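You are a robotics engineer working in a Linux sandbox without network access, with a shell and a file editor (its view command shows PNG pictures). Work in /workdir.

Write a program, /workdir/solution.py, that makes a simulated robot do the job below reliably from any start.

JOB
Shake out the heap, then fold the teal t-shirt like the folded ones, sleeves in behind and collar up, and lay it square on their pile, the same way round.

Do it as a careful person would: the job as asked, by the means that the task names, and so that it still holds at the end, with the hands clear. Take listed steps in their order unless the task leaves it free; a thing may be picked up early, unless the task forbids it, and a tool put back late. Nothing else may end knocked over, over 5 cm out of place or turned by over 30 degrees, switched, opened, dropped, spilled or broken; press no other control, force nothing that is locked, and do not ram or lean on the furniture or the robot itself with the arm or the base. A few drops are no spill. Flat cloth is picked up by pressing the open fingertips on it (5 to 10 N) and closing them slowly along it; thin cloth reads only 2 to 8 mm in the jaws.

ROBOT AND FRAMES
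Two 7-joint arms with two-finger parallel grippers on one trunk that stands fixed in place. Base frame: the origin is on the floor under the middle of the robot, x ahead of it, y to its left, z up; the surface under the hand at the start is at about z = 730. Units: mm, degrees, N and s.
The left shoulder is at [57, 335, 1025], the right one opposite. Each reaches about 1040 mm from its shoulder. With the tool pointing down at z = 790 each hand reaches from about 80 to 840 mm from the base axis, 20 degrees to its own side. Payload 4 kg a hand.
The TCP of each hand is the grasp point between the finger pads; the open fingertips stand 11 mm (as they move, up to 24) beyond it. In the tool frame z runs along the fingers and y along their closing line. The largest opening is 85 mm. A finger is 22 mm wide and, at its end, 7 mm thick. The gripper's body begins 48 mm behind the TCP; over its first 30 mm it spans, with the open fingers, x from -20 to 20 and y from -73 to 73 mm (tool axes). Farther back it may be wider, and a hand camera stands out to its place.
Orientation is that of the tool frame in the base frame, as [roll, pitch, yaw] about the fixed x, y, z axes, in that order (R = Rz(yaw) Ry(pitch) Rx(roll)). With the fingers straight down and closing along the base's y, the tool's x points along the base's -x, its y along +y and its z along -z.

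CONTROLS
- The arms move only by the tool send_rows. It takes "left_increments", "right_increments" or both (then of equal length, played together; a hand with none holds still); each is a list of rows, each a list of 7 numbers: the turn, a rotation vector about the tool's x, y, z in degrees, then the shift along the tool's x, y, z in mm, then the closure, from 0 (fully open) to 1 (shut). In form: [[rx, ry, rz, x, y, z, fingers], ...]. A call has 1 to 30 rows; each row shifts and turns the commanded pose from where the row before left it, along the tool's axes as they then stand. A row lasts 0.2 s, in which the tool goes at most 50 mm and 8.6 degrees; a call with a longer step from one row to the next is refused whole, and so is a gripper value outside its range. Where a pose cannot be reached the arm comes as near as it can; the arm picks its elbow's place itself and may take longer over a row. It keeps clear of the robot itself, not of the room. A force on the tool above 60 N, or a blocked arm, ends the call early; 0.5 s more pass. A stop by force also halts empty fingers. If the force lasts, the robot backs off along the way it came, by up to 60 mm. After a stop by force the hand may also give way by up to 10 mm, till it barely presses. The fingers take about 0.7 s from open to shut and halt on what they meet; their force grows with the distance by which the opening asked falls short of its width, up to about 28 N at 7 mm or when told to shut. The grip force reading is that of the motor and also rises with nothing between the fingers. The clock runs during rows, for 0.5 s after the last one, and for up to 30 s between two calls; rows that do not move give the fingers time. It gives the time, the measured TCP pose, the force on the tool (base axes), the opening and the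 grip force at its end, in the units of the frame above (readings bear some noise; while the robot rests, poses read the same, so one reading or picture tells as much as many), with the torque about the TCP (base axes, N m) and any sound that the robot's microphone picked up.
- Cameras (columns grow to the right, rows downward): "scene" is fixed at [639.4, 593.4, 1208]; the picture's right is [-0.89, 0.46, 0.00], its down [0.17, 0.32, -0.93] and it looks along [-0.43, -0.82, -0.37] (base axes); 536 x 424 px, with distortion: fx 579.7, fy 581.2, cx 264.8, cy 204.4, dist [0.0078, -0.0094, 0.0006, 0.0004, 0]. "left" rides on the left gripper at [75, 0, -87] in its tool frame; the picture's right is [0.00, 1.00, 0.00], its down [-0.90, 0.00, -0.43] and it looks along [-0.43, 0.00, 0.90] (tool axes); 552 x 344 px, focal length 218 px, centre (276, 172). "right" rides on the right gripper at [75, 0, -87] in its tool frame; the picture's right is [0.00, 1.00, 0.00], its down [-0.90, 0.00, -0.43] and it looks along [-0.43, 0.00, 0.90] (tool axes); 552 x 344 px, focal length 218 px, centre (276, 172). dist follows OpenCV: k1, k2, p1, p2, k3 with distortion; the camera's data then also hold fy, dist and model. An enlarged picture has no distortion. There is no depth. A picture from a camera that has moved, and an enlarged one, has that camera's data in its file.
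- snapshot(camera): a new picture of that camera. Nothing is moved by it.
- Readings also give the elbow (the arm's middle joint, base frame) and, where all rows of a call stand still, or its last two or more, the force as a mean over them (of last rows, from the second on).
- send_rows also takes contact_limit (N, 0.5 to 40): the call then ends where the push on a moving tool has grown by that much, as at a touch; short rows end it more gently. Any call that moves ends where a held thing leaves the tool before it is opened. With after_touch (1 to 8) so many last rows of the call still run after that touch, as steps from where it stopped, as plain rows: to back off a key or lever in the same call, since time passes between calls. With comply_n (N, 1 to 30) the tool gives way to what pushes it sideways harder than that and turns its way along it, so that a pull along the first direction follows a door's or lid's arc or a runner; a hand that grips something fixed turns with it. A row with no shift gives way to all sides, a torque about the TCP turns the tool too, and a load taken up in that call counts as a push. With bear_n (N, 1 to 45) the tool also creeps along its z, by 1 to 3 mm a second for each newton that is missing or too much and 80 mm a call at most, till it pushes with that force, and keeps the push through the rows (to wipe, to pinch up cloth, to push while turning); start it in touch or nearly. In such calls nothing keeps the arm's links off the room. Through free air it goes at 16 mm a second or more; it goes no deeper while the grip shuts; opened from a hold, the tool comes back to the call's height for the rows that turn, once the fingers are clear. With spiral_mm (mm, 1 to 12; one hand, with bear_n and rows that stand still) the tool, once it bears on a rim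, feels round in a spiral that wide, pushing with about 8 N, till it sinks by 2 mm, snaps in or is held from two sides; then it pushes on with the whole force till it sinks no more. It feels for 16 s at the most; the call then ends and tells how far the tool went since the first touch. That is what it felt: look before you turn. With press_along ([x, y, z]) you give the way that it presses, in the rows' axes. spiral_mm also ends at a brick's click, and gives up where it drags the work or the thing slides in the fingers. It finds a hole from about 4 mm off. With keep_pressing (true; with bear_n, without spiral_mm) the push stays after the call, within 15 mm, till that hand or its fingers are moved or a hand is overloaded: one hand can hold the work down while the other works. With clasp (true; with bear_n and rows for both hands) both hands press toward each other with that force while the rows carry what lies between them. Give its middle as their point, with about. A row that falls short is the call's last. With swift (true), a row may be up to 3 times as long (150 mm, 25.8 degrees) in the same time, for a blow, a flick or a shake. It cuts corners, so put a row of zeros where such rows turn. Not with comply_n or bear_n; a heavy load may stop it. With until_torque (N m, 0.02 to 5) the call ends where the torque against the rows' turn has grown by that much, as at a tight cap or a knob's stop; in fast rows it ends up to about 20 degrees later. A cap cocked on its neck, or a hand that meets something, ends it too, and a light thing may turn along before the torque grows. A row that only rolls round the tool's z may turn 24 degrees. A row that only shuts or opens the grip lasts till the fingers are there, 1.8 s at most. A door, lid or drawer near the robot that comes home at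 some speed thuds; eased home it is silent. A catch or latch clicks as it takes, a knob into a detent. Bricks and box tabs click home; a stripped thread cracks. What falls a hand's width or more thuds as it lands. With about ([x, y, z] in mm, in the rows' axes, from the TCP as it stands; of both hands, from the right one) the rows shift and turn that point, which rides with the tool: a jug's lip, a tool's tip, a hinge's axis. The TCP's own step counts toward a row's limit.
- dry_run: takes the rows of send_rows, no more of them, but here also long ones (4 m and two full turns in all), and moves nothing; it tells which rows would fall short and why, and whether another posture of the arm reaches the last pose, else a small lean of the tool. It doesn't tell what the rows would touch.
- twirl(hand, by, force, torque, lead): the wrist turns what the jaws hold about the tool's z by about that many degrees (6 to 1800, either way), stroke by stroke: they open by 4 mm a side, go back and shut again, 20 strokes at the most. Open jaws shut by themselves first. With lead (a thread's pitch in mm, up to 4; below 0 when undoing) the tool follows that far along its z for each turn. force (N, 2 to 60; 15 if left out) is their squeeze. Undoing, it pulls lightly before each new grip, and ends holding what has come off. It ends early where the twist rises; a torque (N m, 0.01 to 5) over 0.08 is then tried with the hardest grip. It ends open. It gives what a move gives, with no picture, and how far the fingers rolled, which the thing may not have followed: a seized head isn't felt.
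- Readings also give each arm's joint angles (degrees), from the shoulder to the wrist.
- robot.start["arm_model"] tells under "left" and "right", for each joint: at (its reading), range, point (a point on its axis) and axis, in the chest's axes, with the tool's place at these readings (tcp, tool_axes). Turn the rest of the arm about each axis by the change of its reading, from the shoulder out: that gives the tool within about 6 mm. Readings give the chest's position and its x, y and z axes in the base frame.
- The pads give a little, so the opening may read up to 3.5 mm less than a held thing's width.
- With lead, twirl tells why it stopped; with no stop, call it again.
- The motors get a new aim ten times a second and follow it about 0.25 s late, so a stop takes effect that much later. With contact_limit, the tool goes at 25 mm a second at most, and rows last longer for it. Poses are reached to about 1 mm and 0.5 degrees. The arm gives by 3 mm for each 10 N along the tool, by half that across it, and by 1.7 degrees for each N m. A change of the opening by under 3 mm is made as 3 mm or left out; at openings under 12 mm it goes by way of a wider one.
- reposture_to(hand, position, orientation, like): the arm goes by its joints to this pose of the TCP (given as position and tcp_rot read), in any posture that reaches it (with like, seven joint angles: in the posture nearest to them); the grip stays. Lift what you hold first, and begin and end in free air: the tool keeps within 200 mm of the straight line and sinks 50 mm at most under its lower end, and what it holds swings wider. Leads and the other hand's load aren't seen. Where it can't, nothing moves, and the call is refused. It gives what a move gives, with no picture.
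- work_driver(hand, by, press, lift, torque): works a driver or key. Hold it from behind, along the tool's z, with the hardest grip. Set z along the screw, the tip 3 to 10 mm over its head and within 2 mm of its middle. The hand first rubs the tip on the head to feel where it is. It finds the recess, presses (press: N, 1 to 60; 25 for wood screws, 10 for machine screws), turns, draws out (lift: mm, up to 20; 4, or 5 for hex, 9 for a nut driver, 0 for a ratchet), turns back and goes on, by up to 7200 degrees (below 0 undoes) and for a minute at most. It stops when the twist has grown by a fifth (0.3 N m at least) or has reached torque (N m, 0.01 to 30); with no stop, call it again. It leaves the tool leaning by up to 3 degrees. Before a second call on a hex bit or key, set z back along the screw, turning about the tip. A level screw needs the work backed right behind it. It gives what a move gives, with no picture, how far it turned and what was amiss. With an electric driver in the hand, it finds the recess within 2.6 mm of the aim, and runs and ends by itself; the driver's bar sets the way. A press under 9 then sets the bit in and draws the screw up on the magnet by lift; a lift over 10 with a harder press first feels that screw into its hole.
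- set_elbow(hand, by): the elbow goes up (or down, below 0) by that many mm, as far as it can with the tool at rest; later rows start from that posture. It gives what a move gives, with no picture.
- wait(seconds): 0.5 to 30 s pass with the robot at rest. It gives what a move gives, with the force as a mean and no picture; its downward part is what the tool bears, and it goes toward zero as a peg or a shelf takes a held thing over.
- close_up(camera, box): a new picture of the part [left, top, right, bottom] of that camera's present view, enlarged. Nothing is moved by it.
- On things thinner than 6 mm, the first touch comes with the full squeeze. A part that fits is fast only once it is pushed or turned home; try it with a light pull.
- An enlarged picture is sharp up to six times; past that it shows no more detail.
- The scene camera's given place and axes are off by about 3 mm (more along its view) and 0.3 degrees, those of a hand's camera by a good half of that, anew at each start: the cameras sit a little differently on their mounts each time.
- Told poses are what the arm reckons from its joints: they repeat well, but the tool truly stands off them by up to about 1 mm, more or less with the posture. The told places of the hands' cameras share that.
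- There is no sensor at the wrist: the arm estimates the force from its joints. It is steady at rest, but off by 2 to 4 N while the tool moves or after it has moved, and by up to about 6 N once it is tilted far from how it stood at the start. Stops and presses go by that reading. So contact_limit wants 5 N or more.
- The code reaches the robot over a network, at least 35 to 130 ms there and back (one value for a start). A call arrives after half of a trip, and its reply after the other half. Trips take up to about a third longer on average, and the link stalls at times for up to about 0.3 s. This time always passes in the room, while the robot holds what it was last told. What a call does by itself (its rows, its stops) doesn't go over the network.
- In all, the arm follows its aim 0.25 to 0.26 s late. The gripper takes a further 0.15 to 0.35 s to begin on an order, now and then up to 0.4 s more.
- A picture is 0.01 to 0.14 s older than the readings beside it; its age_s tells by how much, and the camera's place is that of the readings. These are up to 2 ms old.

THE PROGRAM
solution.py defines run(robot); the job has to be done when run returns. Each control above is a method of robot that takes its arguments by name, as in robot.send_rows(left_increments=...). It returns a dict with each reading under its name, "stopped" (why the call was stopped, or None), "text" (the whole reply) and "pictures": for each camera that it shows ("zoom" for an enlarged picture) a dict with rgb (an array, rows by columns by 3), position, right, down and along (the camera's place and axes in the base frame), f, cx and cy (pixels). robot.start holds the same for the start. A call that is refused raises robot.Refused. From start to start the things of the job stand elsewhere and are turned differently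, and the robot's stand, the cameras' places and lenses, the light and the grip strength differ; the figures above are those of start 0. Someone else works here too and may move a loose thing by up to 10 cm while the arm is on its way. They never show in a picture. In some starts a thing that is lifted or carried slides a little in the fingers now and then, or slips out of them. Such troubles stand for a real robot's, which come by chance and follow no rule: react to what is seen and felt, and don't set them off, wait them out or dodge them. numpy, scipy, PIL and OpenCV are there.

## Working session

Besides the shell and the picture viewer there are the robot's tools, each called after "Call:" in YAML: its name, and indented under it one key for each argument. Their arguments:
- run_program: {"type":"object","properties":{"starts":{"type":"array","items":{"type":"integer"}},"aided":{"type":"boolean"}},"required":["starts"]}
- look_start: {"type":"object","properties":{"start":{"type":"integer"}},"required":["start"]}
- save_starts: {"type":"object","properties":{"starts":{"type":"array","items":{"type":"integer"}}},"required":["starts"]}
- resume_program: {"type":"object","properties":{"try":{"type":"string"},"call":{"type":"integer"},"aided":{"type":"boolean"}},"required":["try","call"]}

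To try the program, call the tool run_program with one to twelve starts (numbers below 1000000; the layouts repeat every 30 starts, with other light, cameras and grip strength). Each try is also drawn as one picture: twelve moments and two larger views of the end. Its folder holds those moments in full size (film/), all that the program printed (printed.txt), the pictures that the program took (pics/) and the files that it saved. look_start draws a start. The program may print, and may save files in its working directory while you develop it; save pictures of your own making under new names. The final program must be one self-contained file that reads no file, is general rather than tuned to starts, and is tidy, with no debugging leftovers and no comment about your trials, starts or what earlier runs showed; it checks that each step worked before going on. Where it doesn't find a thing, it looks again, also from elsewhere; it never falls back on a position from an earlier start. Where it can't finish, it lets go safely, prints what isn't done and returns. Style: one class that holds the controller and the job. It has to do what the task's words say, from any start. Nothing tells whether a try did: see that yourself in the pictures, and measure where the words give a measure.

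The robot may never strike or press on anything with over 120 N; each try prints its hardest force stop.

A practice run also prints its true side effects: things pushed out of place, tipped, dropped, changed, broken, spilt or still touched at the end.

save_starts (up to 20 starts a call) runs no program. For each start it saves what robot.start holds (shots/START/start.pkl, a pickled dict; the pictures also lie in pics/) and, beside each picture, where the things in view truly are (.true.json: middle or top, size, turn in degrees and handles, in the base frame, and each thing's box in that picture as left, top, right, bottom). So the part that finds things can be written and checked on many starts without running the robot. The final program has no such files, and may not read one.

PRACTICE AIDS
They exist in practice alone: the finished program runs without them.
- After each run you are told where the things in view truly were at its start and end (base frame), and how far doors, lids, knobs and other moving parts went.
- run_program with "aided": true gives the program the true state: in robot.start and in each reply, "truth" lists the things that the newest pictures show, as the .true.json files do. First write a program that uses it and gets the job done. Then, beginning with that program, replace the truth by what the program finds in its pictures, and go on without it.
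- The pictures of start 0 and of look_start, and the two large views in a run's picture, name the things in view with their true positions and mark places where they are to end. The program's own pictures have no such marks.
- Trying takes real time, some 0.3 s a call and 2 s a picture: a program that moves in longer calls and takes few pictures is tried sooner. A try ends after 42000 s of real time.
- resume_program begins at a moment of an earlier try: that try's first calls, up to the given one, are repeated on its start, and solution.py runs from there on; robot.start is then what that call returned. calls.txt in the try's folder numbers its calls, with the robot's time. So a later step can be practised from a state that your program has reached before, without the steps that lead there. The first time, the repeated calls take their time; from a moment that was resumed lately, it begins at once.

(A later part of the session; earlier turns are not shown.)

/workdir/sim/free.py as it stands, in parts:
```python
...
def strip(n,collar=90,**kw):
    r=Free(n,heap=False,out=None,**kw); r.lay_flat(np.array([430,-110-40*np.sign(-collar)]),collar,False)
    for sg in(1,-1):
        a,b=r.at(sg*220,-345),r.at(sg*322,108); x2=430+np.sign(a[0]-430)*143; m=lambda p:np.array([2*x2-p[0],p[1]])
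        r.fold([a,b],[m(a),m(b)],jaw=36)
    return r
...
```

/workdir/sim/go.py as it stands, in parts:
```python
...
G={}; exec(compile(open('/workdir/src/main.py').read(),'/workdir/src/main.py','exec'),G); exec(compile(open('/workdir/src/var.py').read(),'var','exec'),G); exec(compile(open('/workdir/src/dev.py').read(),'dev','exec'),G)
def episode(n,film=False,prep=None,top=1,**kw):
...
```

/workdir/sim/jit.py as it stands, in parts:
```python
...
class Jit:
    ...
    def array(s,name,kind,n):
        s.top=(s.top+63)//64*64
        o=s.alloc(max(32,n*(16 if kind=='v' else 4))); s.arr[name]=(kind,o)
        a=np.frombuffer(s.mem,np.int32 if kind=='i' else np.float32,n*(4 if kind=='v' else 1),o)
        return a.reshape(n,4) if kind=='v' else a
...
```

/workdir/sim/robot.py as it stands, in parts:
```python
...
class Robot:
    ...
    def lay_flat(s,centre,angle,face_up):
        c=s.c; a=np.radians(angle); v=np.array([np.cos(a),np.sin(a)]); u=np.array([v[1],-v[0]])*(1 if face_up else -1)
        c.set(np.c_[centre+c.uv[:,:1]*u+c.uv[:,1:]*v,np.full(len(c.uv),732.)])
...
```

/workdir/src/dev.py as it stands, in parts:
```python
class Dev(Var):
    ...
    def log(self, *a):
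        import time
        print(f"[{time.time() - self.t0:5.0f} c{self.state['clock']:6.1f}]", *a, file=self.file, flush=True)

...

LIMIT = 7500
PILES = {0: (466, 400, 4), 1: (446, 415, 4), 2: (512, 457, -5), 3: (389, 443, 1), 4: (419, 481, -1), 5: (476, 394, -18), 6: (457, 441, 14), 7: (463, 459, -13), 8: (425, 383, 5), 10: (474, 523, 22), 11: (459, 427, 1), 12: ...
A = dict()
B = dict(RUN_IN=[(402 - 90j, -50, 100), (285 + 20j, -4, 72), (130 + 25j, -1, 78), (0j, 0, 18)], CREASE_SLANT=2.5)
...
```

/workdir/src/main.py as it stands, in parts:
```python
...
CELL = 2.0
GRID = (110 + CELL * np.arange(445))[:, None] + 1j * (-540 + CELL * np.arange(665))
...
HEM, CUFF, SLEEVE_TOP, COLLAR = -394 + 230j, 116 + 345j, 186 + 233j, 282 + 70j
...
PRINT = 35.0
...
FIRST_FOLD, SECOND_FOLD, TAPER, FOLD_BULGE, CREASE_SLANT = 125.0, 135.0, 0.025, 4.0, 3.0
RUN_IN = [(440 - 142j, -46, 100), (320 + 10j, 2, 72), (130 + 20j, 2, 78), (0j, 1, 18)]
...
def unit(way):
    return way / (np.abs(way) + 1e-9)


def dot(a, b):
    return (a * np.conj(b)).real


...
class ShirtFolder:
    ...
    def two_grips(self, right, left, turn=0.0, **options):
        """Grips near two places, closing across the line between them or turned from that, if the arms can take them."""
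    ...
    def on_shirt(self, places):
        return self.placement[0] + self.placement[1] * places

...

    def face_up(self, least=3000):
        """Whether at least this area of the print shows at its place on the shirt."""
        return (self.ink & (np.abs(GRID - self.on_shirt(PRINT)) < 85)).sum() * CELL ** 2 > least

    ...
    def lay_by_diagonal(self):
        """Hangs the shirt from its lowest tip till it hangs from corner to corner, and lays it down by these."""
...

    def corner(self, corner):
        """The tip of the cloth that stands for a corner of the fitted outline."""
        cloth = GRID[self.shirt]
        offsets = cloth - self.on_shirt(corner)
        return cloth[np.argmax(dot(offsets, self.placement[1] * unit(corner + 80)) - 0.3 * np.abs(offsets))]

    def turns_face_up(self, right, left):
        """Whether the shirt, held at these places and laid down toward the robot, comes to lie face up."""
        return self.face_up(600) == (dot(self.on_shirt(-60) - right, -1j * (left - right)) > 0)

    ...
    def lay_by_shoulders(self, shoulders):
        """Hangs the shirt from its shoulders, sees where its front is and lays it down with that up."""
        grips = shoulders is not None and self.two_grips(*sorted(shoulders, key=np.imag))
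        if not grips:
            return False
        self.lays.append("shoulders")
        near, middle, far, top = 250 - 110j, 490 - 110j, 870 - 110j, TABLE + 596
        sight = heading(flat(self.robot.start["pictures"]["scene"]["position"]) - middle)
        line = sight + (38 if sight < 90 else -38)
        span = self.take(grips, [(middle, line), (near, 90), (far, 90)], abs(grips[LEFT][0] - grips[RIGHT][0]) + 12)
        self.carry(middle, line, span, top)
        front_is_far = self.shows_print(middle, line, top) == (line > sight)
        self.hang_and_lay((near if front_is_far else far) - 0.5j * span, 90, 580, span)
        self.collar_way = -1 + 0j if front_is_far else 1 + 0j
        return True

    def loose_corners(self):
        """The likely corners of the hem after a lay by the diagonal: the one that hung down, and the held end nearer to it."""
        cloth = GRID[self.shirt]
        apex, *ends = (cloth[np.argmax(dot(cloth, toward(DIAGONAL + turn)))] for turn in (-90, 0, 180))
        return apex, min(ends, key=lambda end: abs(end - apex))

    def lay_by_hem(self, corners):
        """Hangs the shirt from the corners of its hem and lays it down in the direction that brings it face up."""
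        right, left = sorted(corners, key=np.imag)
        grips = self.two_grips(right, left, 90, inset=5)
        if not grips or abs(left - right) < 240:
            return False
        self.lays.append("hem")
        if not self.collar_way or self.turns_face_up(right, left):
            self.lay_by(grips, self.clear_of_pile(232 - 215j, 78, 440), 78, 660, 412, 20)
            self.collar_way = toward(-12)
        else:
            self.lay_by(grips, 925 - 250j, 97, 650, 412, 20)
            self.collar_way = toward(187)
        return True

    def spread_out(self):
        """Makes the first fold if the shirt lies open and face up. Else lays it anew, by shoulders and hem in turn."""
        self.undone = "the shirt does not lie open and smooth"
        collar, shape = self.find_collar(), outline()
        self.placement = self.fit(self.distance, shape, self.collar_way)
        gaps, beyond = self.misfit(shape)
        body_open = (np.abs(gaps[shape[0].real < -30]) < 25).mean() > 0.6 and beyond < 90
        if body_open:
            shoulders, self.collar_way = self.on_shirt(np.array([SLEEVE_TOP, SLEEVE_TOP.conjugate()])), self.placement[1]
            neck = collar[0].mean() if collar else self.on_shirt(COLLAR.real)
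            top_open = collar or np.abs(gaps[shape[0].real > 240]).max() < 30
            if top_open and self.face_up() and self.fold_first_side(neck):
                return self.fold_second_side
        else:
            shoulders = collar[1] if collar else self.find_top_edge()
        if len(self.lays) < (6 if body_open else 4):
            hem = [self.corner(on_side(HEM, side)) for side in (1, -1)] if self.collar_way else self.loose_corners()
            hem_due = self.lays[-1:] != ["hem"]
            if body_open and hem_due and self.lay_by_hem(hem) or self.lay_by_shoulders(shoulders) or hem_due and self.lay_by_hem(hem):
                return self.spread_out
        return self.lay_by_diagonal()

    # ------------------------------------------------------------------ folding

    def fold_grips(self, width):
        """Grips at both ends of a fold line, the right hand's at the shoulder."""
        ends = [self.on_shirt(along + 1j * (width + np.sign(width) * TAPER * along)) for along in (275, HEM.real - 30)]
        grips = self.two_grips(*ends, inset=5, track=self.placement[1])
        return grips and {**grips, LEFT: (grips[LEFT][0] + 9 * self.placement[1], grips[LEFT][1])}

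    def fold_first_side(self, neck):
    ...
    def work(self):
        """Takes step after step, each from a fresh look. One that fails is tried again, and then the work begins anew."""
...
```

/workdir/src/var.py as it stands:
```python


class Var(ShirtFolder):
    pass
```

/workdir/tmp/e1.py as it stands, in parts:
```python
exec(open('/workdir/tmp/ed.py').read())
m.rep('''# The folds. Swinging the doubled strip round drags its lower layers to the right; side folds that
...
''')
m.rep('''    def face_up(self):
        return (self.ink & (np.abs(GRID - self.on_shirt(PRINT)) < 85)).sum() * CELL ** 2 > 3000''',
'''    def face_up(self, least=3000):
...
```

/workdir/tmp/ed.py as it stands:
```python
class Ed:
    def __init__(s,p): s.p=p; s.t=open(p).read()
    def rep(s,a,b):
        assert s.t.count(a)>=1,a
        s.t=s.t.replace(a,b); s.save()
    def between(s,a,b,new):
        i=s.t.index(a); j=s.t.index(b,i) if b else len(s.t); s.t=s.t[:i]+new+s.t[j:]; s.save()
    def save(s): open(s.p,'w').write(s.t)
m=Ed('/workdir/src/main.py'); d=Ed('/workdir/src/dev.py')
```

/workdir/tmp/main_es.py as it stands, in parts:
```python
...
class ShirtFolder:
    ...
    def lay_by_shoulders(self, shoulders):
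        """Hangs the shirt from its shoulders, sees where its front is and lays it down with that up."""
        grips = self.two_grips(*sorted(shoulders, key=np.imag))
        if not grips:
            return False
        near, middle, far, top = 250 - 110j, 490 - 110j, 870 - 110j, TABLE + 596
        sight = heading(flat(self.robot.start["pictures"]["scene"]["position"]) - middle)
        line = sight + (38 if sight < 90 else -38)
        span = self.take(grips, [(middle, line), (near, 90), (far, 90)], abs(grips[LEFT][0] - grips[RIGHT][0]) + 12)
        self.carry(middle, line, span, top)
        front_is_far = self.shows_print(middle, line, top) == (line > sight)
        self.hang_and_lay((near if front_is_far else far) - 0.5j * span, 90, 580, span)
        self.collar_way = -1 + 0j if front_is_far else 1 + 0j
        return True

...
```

View /workdir/tmp/a.png

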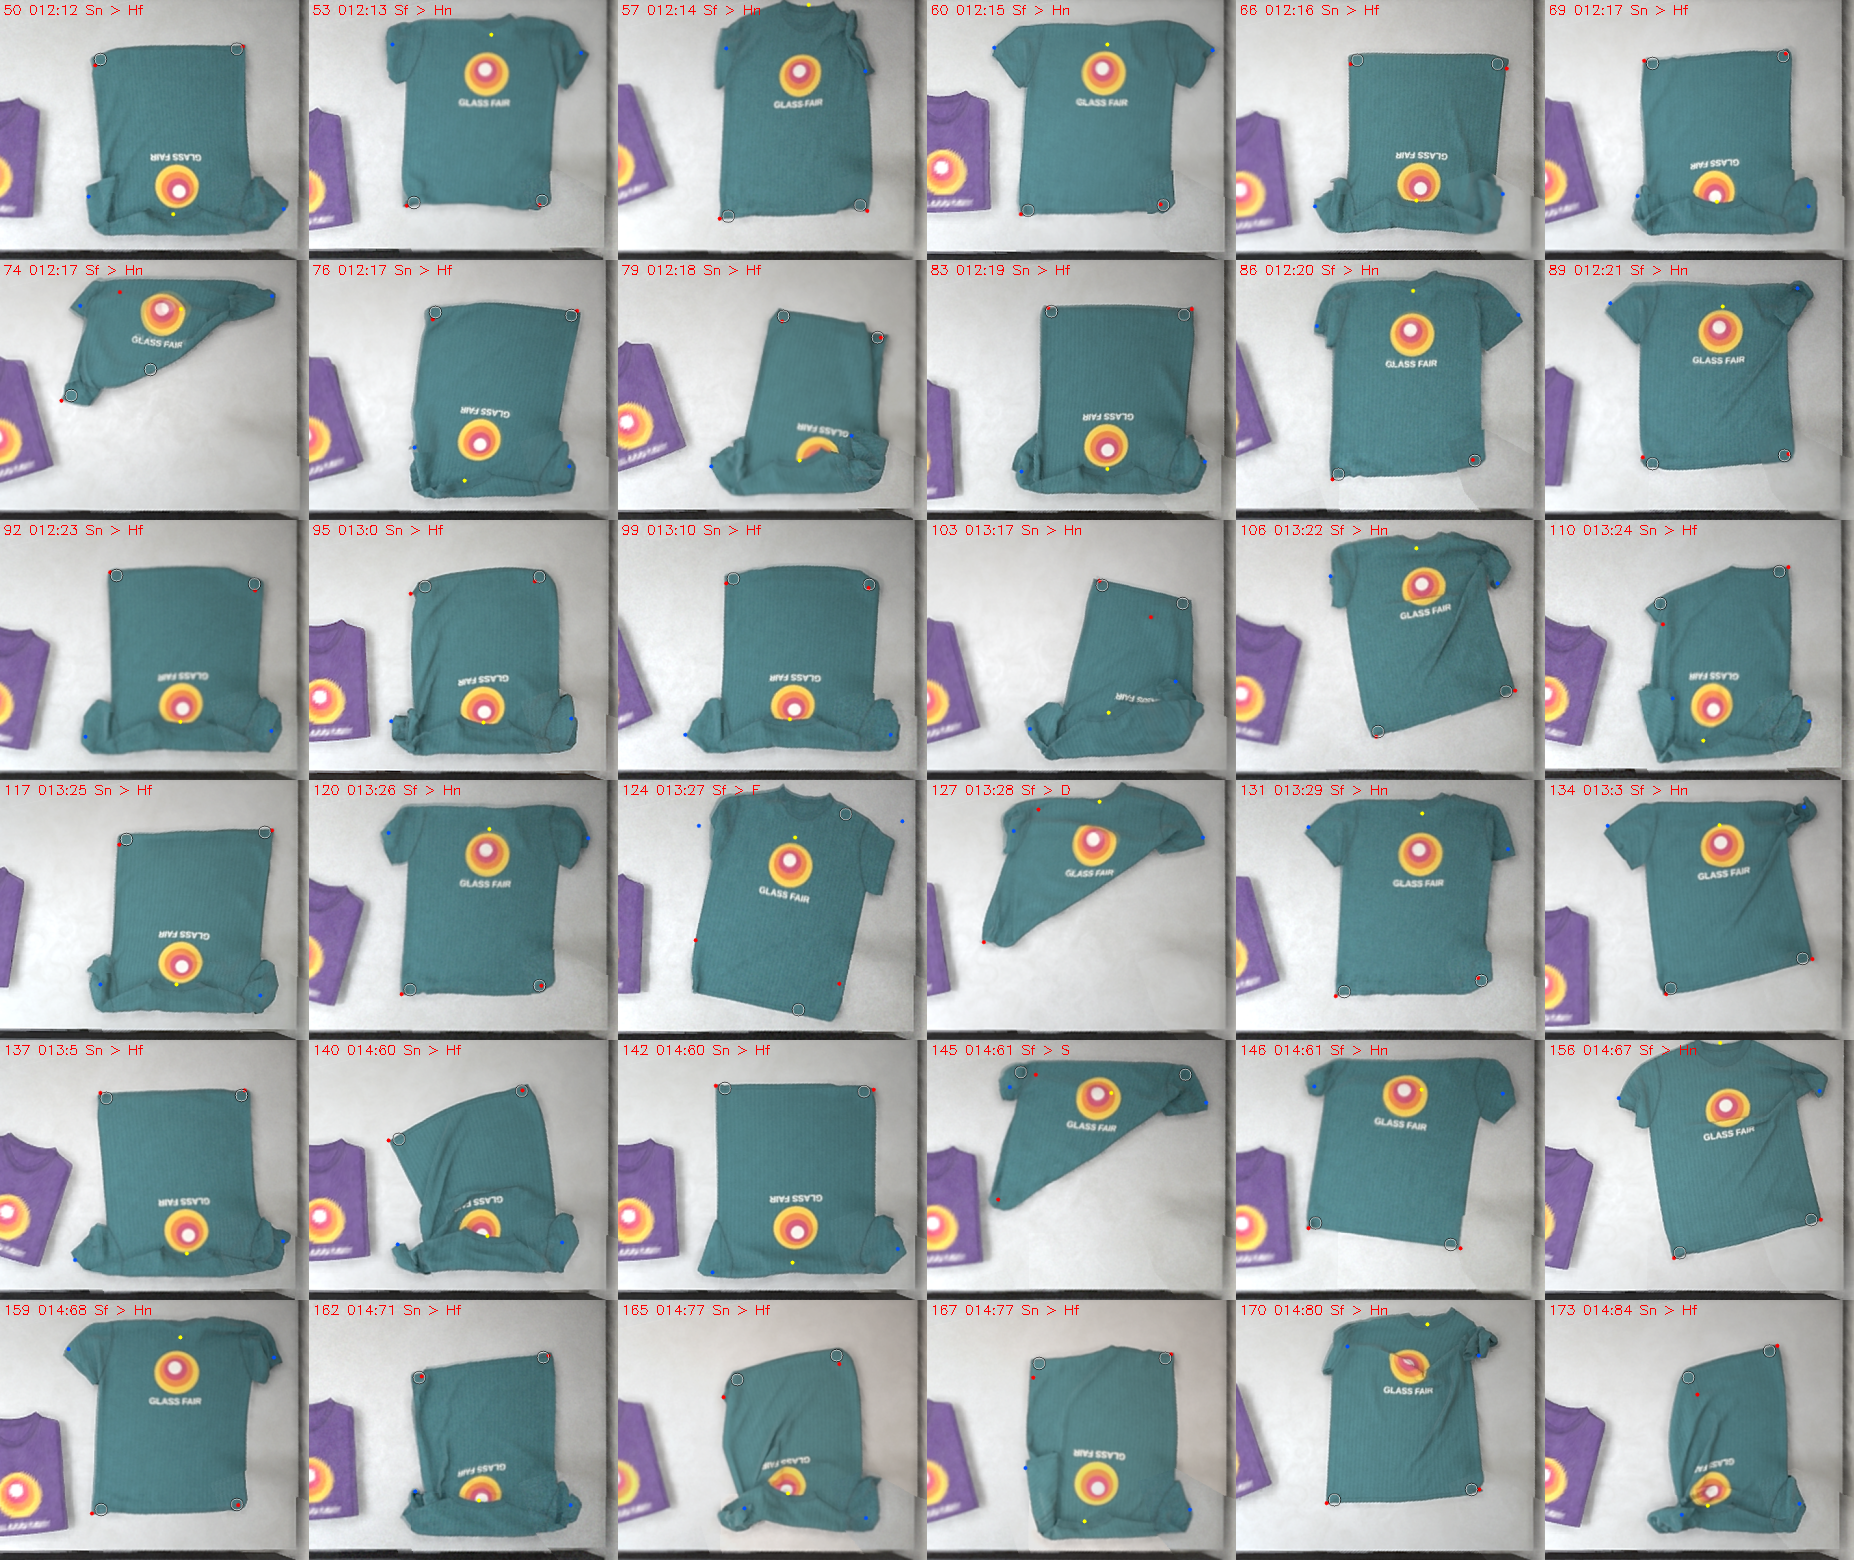

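View /workdir/tmp/b.png

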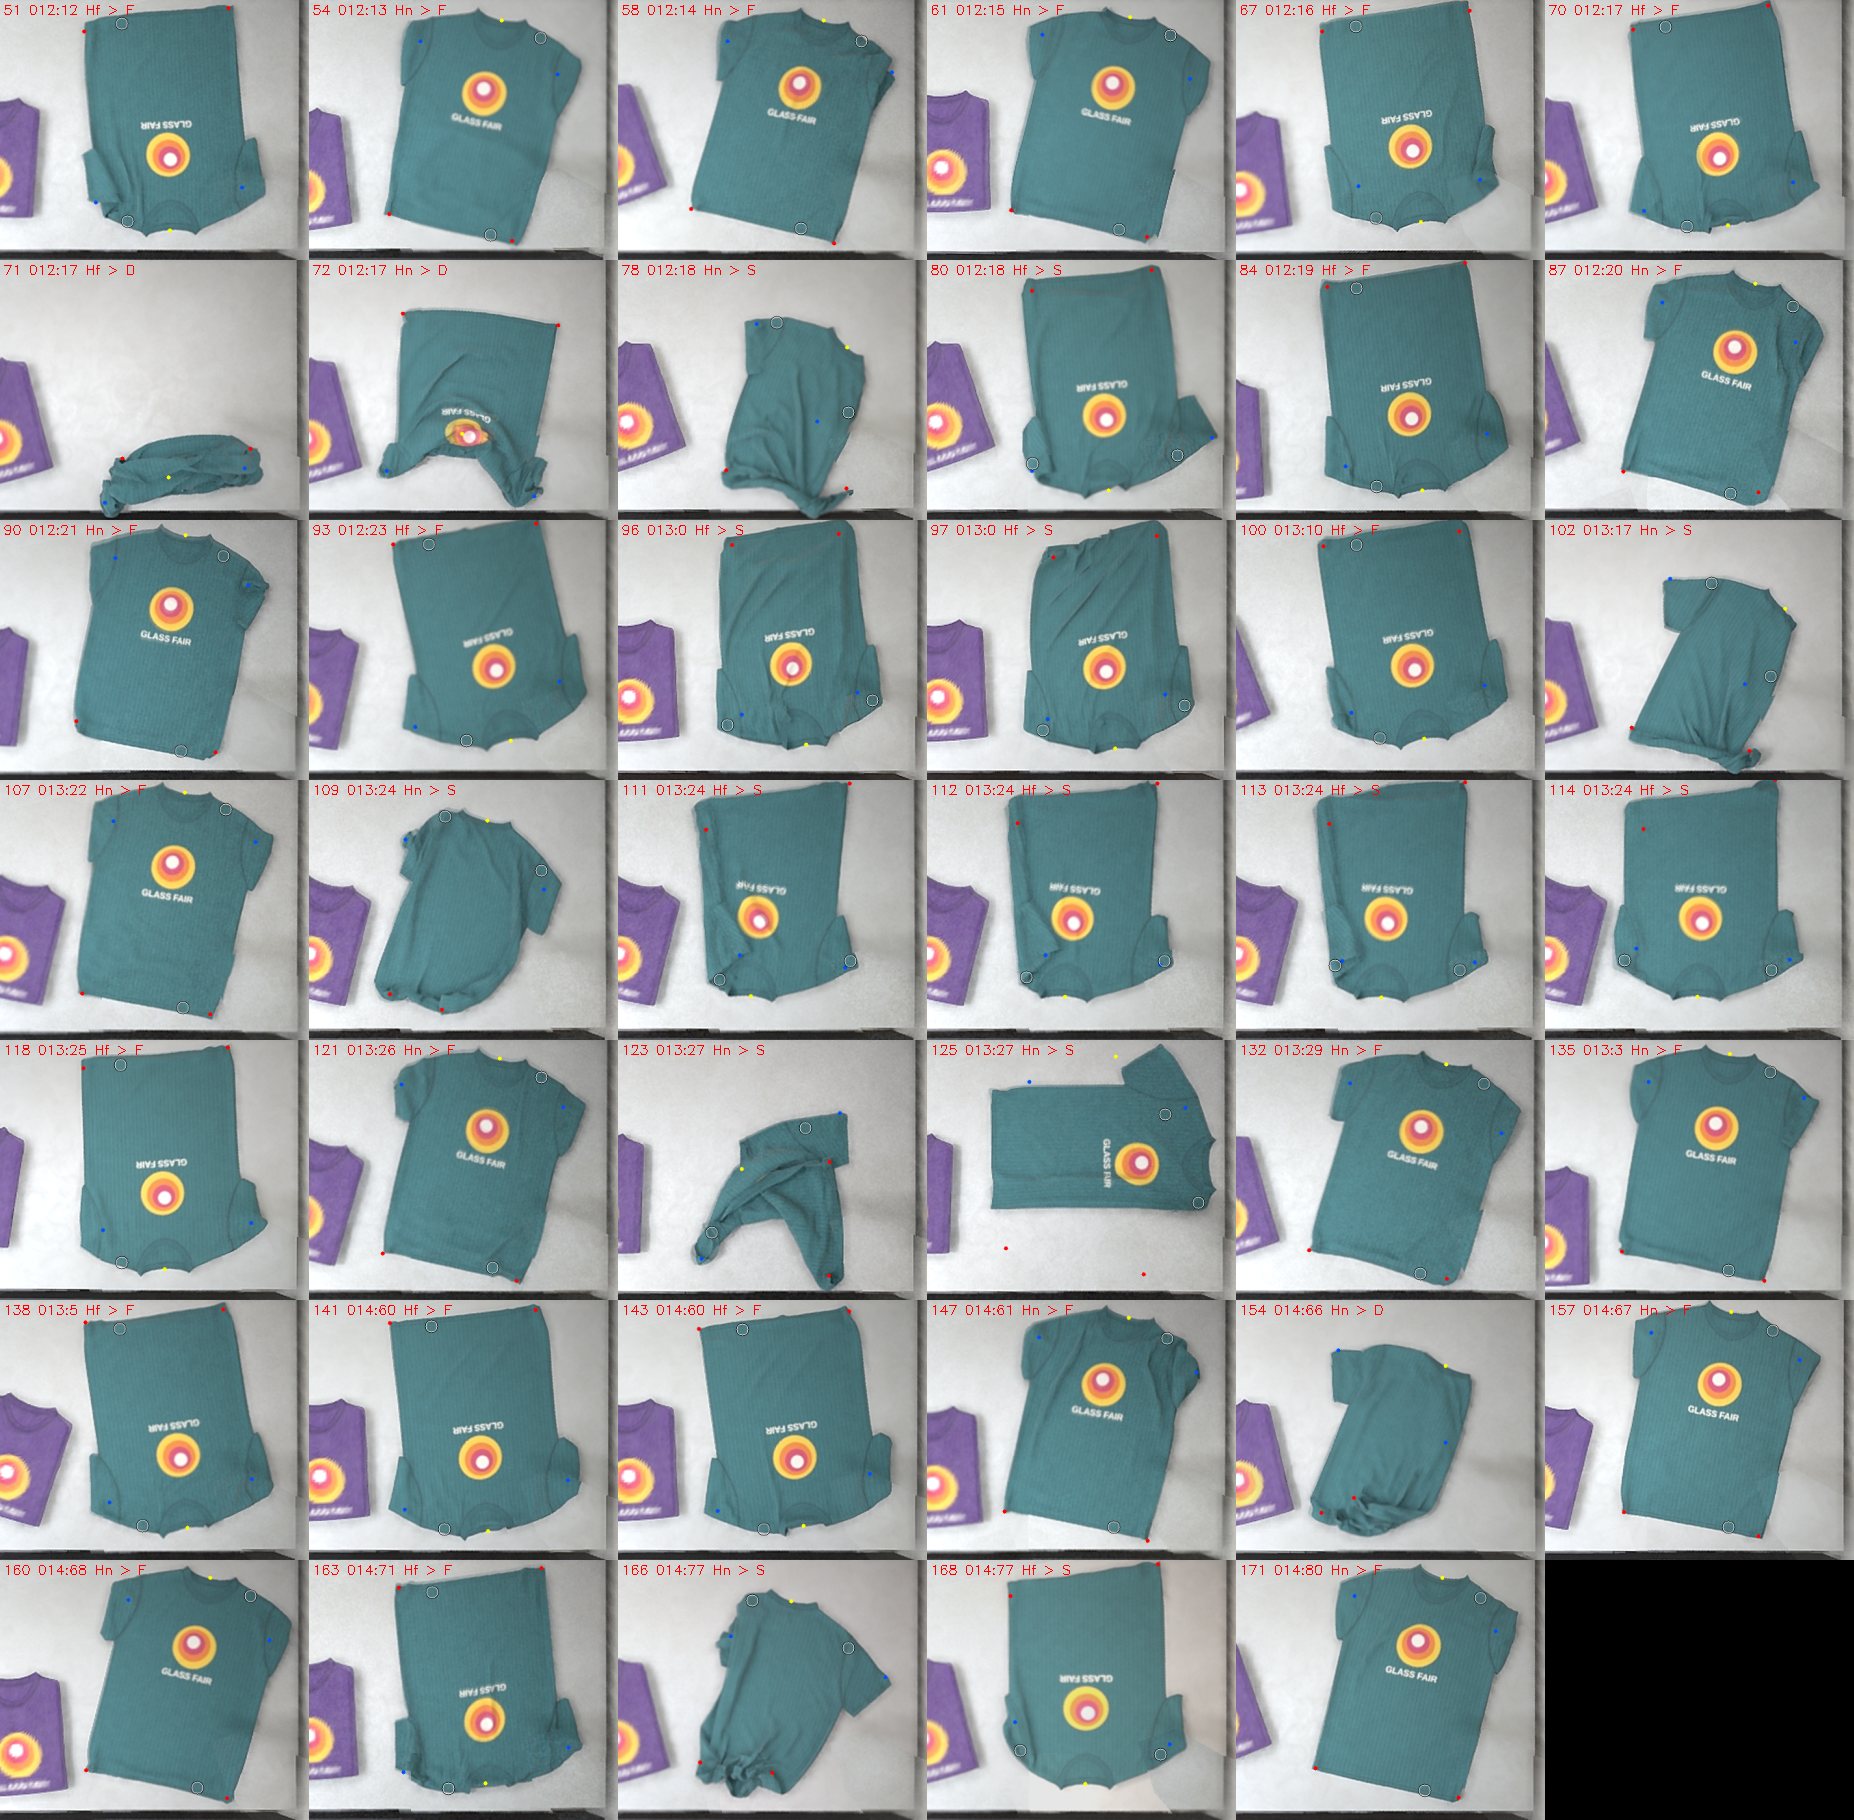

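```bash
cd /workdir; cat > tmp/e2.py <<'E'
exec(open('/workdir/tmp/ed.py').read())
m.between('    def corner(self, corner):','    def turns_face_up','''    def tips(self, corner):
        """The two tips of the cloth that stand for a corner of the fitted outline and its mirror image."""
        cloth, tips = GRID[self.shirt], []
        for place in (corner, corner.conjugate()):
            offsets = cloth - self.on_shirt(place)
            tips.append(cloth[np.argmax(dot(offsets, self.placement[1] * unit(place + 80)) - 0.3 * np.abs(offsets))])
        return tips

''')
m.rep('''        if not grips or abs(left - right) < 240:
            return False
''','''        drop = np.abs(((GRID[self.shirt] - right) / unit(left - right)).imag).max()
        if not grips or abs(left - right) < 240 or drop < 420:
            return False
''')
m.between('''        if len(self.lays) < (6 if body_open else 4):''','    # ------------------------------------------------------------------ folding','''        if len(self.lays) < (6 if body_open else 4) and self.lay_anew(shoulders, body_open):
            return self.spread_out
        return self.lay_by_diagonal()

    def lay_anew(self, shoulders, body_open):
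        """Lays the shirt by the end that shows best, but not twice running by the hem. Tells whether it could."""
        hem_due = self.lays[-1:] != ["hem"]
        hem = self.tips(HEM) if self.collar_way else self.loose_corners()
        return (hem_due and body_open and self.lay_by_hem(hem)
                or shoulders is not None and self.lay_by_shoulders(shoulders)
                or hem_due and self.lay_by_hem(hem)
                or self.collar_way and self.lay_by_shoulders(self.tips(SLEEVE_TOP)))

''')
m.rep("grips = shoulders is not None and self.two_grips(*sorted(shoulders, key=np.imag))","grips = self.two_grips(*sorted(shoulders, key=np.imag))")
m.rep("Makes the first fold if the shirt lies open and face up. Else lays it anew, by shoulders and hem in turn.","Makes the first fold if the shirt lies open and face up. Else lays it anew, or begins again if that does not help.")
E
python3 tmp/e2.py; cd tmp; python3 dec.py "lambda i,n,t: i in (74,127,145,154,150,62,148,176,151,128,79,103,173,110,140,165,71,72,123,77,81,101,122,152)"
```

```text
24
```

View /workdir/tmp/a.png

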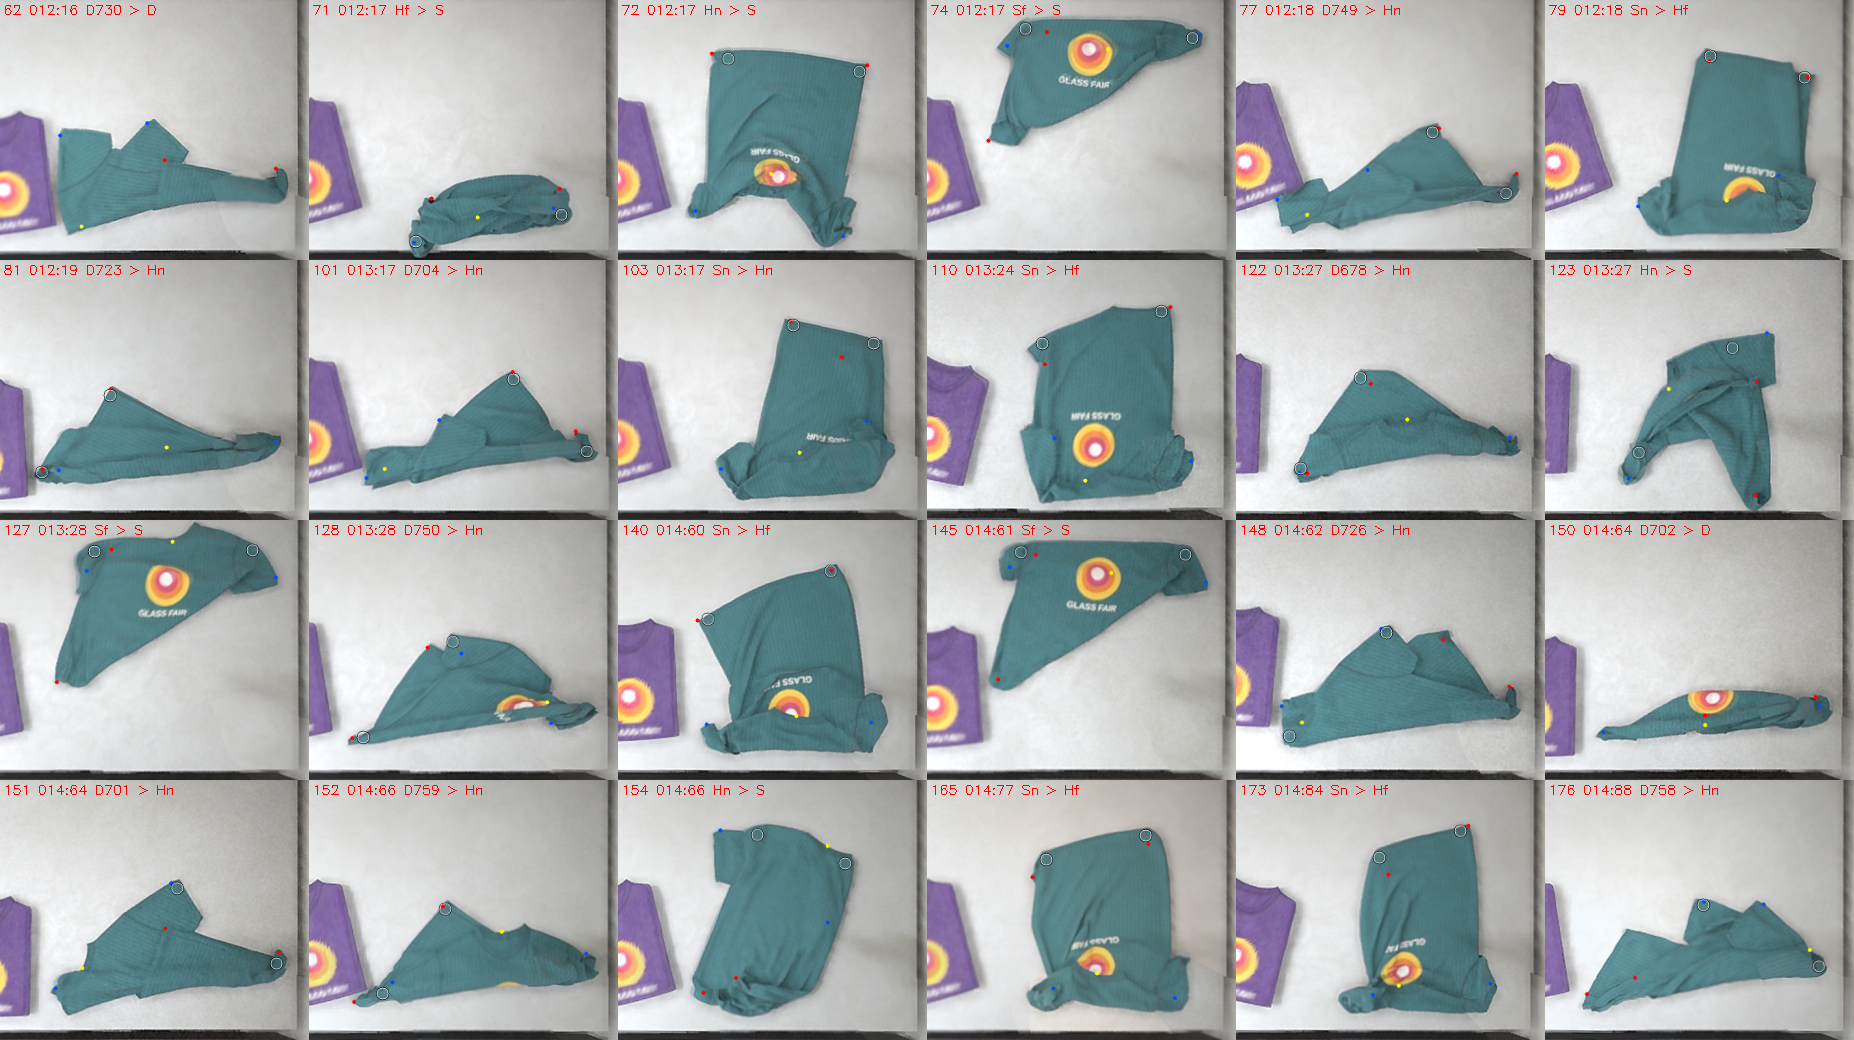

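```bash
cd /workdir; cat > tmp/e3.py <<'E'
exec(open('/workdir/tmp/ed.py').read())
m.rep('''    def face_up(self, least=3000):
        """Whether at least this area of the print shows at its place on the shirt."""
        return (self.ink & (np.abs(GRID - self.on_shirt(PRINT)) < 85)).sum() * CELL ** 2 > least''','''    def face_up(self):
        return (self.ink & (np.abs(GRID - self.on_shirt(PRINT)) < 85)).sum() * CELL ** 2 > 3000''')
m.rep('''        return self.face_up(600) == (dot(self.on_shirt(-60)''','''        face_up = self.lays[-1:] == ["shoulders"] or self.face_up()
        return face_up == (dot(self.on_shirt(-60)''')
m.rep('''        self.lays.append("hem")
        if not self.collar_way or self.turns_face_up(right, left):
''','''        toward_robot = not self.collar_way or self.turns_face_up(right, left)
        self.lays.append("hem")
        if toward_robot:
''')
d.between('A = dict()','\x00' and None,'''A = dict(CREASE_SLANT=4.5)
B = dict(RUN_IN=[(440 - 142j, -46, 100), (320 + 15j, 2, 80), (130 + 38j, 2, 78), (0j, 1, 18)], CREASE_SLANT=4.5)
C = dict(RUN_IN=[(440 - 142j, -46, 105), (330 + 10j, 0, 125), (170 + 20j, 1, 165), (0j, 0, 18)], CREASE_SLANT=2.0)
CHOICES = {}
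''')
E
python3 tmp/e3.py; cat sim/fl.py; ls sim
```

```text
from go import *
def prep(r,s):
    r.lay_flat(np.array([650,-100])+r.rs.uniform(-10,10,2),-12+r.rs.uniform(-3,3),True); s.collar_way=1+0j
    real=s.lay_by_diagonal
    def first(): s.lay_by_diagonal=real; return s.spread_out()
    s.lay_by_diagonal=first; G['LAST_STEP']=float(os.environ.get('T',130)); G['LAST_REDO']=float(os.environ.get('R',0))
    if os.environ.get('R'): f=s.packet_fault; s.packet_fault=lambda:f() or 'forced'
    s.work()
for n in eval(sys.argv[1]): episode(n,prep=prep,heap=False,cloth=dict(bend=11),film=bool(os.environ.get('R')))
cloth.py
es.py
f4.py
f5.py
film3.py
fl.py
free.py
go.py
heaps
jit.py
one.py
op.py
par.sh
piles.json
robot.py
sh.py
st.py
t1.py
t2.py
three.py
two.py
uu.py
x1.py
x2.py
```

```bash
cd /workdir; cat sim/go.py | head -60; cat sim/op.py | head -50
```

```text
import sys, os, shutil, time, traceback
os.environ['OMP_NUM_THREADS']=os.environ['OPENBLAS_NUM_THREADS']='1'
from robot import *
cv2.setNumThreads(1)
G={}; exec(compile(open('/workdir/src/main.py').read(),'/workdir/src/main.py','exec'),G); exec(compile(open('/workdir/src/var.py').read(),'var','exec'),G); exec(compile(open('/workdir/src/dev.py').read(),'dev','exec'),G)
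def episode(n,film=False,prep=None,top=1,**kw):
    d=f'/workdir/tmp/sim/{n}'; shutil.rmtree(d,ignore_errors=True); os.makedirs(d); G['Dev'].folder=d
    r=Robot(n,out=film or None,**kw); s=G[os.environ.get('CLS','Dev')](r); t=time.time(); note=r.note; r.note=lambda m:(s.log('   ##',m),r.warn.append(m))
    def few(f):
        def call(*a):
            keep,r.layers=r.layers,top
            try: return f(*a)
            finally: r.layers=keep
        return call
    s.lay_by_diagonal=few(s.lay_by_diagonal); s.lay_by_shoulders=few(s.lay_by_shoulders)
    try: (prep or (lambda r,s:s.work()))(r,s)
    except Exception: traceback.print_exc()
    if not os.environ.get('Q'): print(n,r.judge(),f'{time.time()-t:.0f}s',[w[:60] for w in r.warn][:6],flush=True)
    if film: r.save_film(d+'/film.png')
    return r,s
if __name__=='__main__':
    for n in eval(sys.argv[1]): episode(n,**eval(sys.argv[2] if len(sys.argv)>2 else '{}'))
from three import *
def score(r):
    c=r.c; a=np.radians(r.pile[2]); U=np.array([[np.cos(a),np.sin(a)],[-np.sin(a),np.cos(a)]]); L=(c.x[:,:2]-r.pile[:2])@U.T
    out=[]
    for T in (c.T,c.T[(c.uv[c.T][...,1]>-90).all(1)]):
        m=np.zeros((900,900),'u1')
        for t in T: cv2.fillConvexPoly(m,(L[t]+450).astype('i4'),1)
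        e=np.array([np.r_[np.where(m[:,k])[0],450][[0,-2 if m[:,k].any() else 0]]-450 for k in np.linspace(-158,115,12).astype(int)+450])
        out.append(np.r_[e[:,0]+132,e[:,1]-132]); lo=np.array([np.r_[np.where(m[k])[0],450][0]-450 for k in np.linspace(-110,110,8).astype(int)+450])
    e=np.r_[out[0],out[1],lo+181,[L[:,0].max()-176]*3]
    return np.sqrt(np.mean(e**2.))+0.3*np.abs(e).max()+0.25*np.abs(out[0]-out[1]).max()+0.3*max(c.x[:,2].max()-818,0)+3*len(r.warn)
def run(n,par={},cloth={},layers=None,ims=None):
    for k,v in {**BASE,**par}.items(): setattr(G['Var'],k,v)
    name=f"/workdir/sim/heaps/strip{n%2+10}_{cloth.get('bend',9)}_{par.get('KEY','')}.pkl"; res=[99]
    def prep(r,s):
        if not os.path.exists(name):
            r.lay_flat(np.array([630,-140])+r.rs.uniform(-10,10,2),-12+r.rs.uniform(-3,3),True); s.collar_way=1+0j; step=s.shake_out
            for k in range(2):
                s.look(); s.find_pile(); step=step(); s.send(); r.wait(1)
            print('   made',step==s.lay_on_pile,r.profile(r.where([0,-40])[:2],-90)); pickle.dump(r.c.x,open(name,'wb'))
        r.c.set(pickle.load(open(name,'rb'))); r.quiet=0; r.wait(.3); s.collar_way=-1j; r.on=1; r.warn.clear()
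        s.look(); s.find_pile(); r.layers=layers
        try: s.lay_on_pile()
        except (RuntimeError,Refused) as e: print('  X',e); return
        s.send(); res[0]=score(r)
        if ims is not None:
            ims.append(shot(r,r.pile,f'{n} {list(par.values())} {list(cloth.values())} {layers}',520)); print(f' {res[0]:.1f}',n,r.profile(),list(par.values()),list(cloth.values()),layers)
            for w in r.warn[:2]: print('    ',w[:150])
    episode(n,prep=prep,heap=False,cloth=cloth); return res[0]
if __name__=='__main__':
    ims=[]
    for a in eval(sys.argv[1]): run(*a,ims=ims)
    tile(ims,sys.argv[2],int(os.environ.get('COLS',6)),310)
```

```bash
cd /workdir/sim; cat > fv.py <<'E'
from go import *
def prep(r,s):
    r.lay_flat(np.array([650,-100])+r.rs.uniform(-10,10,2),-12+r.rs.uniform(-3,3),True); s.collar_way=1+0j
    real=s.lay_by_diagonal
    def first(): s.lay_by_diagonal=real; return s.spread_out()
    s.lay_by_diagonal=first; G['LAST_STEP']=130; G['LAST_REDO']=0
    s.work()
for v,n in eval(sys.argv[1]):
    G.update(G[v]); print(v,end=' '); episode(n,prep=prep,heap=False,cloth=dict(bend=11))
    print('    ',[l[16:].strip() for l in open(f'/workdir/tmp/sim/{n}/log.txt') if 'pile: x' in l or 'edge:' in l or 'neck' in l or 'XX' in l],flush=True)
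E
(timeout 560 python3 fv.py "[('A',1),('B',31),('C',61)]" > ../tmp/o1.txt 2>&1 &) ; timeout 560 python3 fv.py "[('A',20),('B',50),('C',80)]" > ../tmp/o2.txt 2>&1; sleep 5; cut -c1-600 ../tmp/o1.txt ../tmp/o2.txt
```

```text
A Not done: the collar does not show in the middle on top.
1 {'ok': False, 'edges': [-12.0, 8.0, -6.0, 35.0], 'neck': [150.0, 10.0], 'up': 0.96, 'top': 1.0, 'wob': 38, 'zmax': 817, 't': 129, 'awake': 25, 'calls': 32} 15s []
     ['edge: -1 width 123 slant 0.000 stray 4', 'neck: -5', 'edge: 1 width 148 slant 0.024 stray 4', 'edge: -1 width 130 slant 0.019 stray 3', 'neck: None', 'pile: x -6 -1 R [112. 142. 139. 142. 138. 135. 130. 126.] 143 L [151. 156. 156. 159. 162. 170. 163. 146.] 170 the collar does not show in the middle on top']
B Not done: the shirt does not lie square on the pile.
31 {'ok': False, 'edges': [-8.0, 6.0, 2.0, 30.0], 'neck': [140.0, 7.0], 'up': 0.96, 'top': 1.0, 'wob': 18, 'zmax': 816, 't': 129, 'awake': 25, 'calls': 32} 15s []
     ['edge: -1 width 128 slant 0.013 stray 2', 'neck: -5', 'edge: 1 width 143 slant 0.001 stray 3', 'edge: -1 width 132 slant 0.019 stray 3', 'neck: 5', 'pile: x -3 -1 R [130. 130. 127. 125. 124. 122. 119. 124.] 132 L [151. 154. 156. 157. 157. 158. 164. 155.] 164 the shirt does not lie square on the pile']
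C Not done: the collar does not show in the middle on top.
61 {'ok': False, 'edges': [-5.0, 7.0, -11.0, 28.0], 'neck': [145.0, 6.0], 'up': 0.95, 'top': 1.0, 'wob': 21, 'zmax': 819, 't': 129, 'awake': 25, 'calls': 32} 16s []
     ['edge: -1 width 128 slant 0.012 stray 3', 'neck: -1', 'edge: 1 width 142 slant -0.005 stray 3', 'edge: -1 width 137 slant -0.001 stray 3', 'neck: None', 'pile: x -0 -1 R [142. 143. 146. 144. 143. 142. 141. 137.] 146 L [143. 152. 153. 156. 162. 165. 158. 143.] 165 the collar does not show in the middle on top']
A 20 {'ok': False, 'edges': [-7.0, 5.0, -9.0, 29.0], 'neck': [138.0, 1.0], 'up': 0.96, 'top': 1.0, 'wob': 22, 'zmax': 825, 't': 130, 'awake': 26, 'calls': 32} 16s ['right SHORT 8 0 at [729. 450. 847.] q [ 46.  99.  59.   2.  ']
     ['edge: -1 width 126 slant 0.002 stray 2', 'neck: -3', 'edge: 1 width 150 slant 0.027 stray 4', 'edge: -1 width 130 slant 0.015 stray 6', 'neck: 0', 'pile: x -2 -1 R [145. 141. 141. 137. 137. 134. 129. 126.] 146 L [145. 149. 157. 154. 155. 161. 157. 146.] 161 None']
B 50 {'ok': False, 'edges': [-9.0, 2.0, -11.0, 18.0], 'neck': [135.0, -5.0], 'up': 0.95, 'top': 1.0, 'wob': 21, 'zmax': 824, 't': 130, 'awake': 26, 'calls': 32} 16s ['right SHORT 6 0 at [749. 436. 858.] q [ 43.  99. -33.   2. 1']
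     ['edge: -1 width 128 slant 0.010 stray 4', 'neck: -3', 'edge: 1 width 143 slant 0.022 stray 4', 'edge: -1 width 131 slant 0.007 stray 5', 'neck: -6', 'pile: x -10 -7 R [136. 132. 140. 145. 147. 147. 146. 145.] 149 L [137. 147. 151. 150. 149. 149. 149. 135.] 152 None']
C Not done: the collar does not show in the middle on top.
80 {'ok': False, 'edges': [-4.0, 7.0, -11.0, 52.0], 'neck': [145.0, 8.0], 'up': 0.97, 'top': 1.0, 'wob': 72, 'zmax': 831, 't': 130, 'awake': 26, 'calls': 32} 16s ['right SHORT 4 0 at [743. 442. 885.] q [ 44.  98. -44.   2. 1']
     ['edge: -1 width 128 slant 0.009 stray 4', 'neck: 3', 'edge: 1 width 146 slant 0.027 stray 4', 'edge: -1 width 132 slant 0.011 stray 6', 'neck: None', 'pile: x -1 -1 R [119. 143. 145. 147. 149. 150. 149. 145.] 150 L [148. 156. 165. 169. 173. 176. 177. 158.] 179 the collar does not show in the middle on top']
```

```bash
cd /workdir; cat > tmp/e4.py <<'E'
exec(open('/workdir/tmp/ed.py').read())
d.rep("CHOICES = {}\n","CHOICES = {**dict.fromkeys((0, 14, 26), A), **dict.fromkeys((3, 10, 22, 16, 27), B), **dict.fromkeys((5, 13, 18, 25), C)}\nLAST_REDO = 0\n")
d.rep("LIMIT = 7500","LIMIT = 11000")
E
python3 tmp/e4.py; cat src/main.py src/var.py src/dev.py > solution.py; cd sim; CLS=Real timeout 500 python3 go.py "[3]" 2>&1 | tail -5 | cut -c1-400; grep -E ">> lay|choices|XX|pile:|Trace" ../tmp/sim/3/log.txt | cut -c1-150 | head -20
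```

```text
[    1 c  11.9] choices 3 {'RUN_IN': [((440-142j), -46, 100), ((320+15j), 2, 80), ((130+38j), 2, 78), (0j, 1, 18)], 'CREASE_SLANT': 4.5}
[    1 c  11.9] >> lay_by_diagonal 
[   94 c 134.9] >> lay_by_hem (((518-38j), (322+168j)),)
[   94 c 134.9] >> lay_by_diagonal 
[  174 c 257.4] >> lay_by_shoulders (array([279 -12j, 379-356j]),)
[  188 c 295.5] >> lay_by_shoulders (array([255 +114j, 225-216j]),)
[  201 c 333.6] >> lay_by_hem ([(510-30j), (336+160j)],)
[  213 c 371.2] >> lay_by_shoulders ([(456-282j), (532-14j)],)
[  226 c 409.2] >> lay_by_diagonal 
[  227 c 419.4] XX pinch RuntimeError('the right hand is empty')
[  227 c 419.4] XX lay_by_diagonal RuntimeError('the right hand is empty')
[  227 c 419.4] XX spread_out RuntimeError('the right hand is empty')
[  228 c 429.4] >> lay_by_shoulders (array([391+114j, 244 -94j]),)
[  240 c 468.8] >> lay_by_hem ([(348-336j), (694-112j)],)
[  240 c 468.8] >> lay_by_shoulders (array([-13+109j, 373+369j]),)
[  240 c 468.8] >> lay_by_hem ([(348-336j), (694-112j)],)
[  240 c 468.8] >> lay_by_shoulders ([(218+6j), (526+74j)],)
[  252 c 506.9] >> lay_by_shoulders (array([233-285j, 487-271j ]),)
[  252 c 506.9] >> lay_by_hem ([(430-312j), (660-188j)],)
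[  253 c 523.1] XX pinch RuntimeError('the right hand is empty')
```

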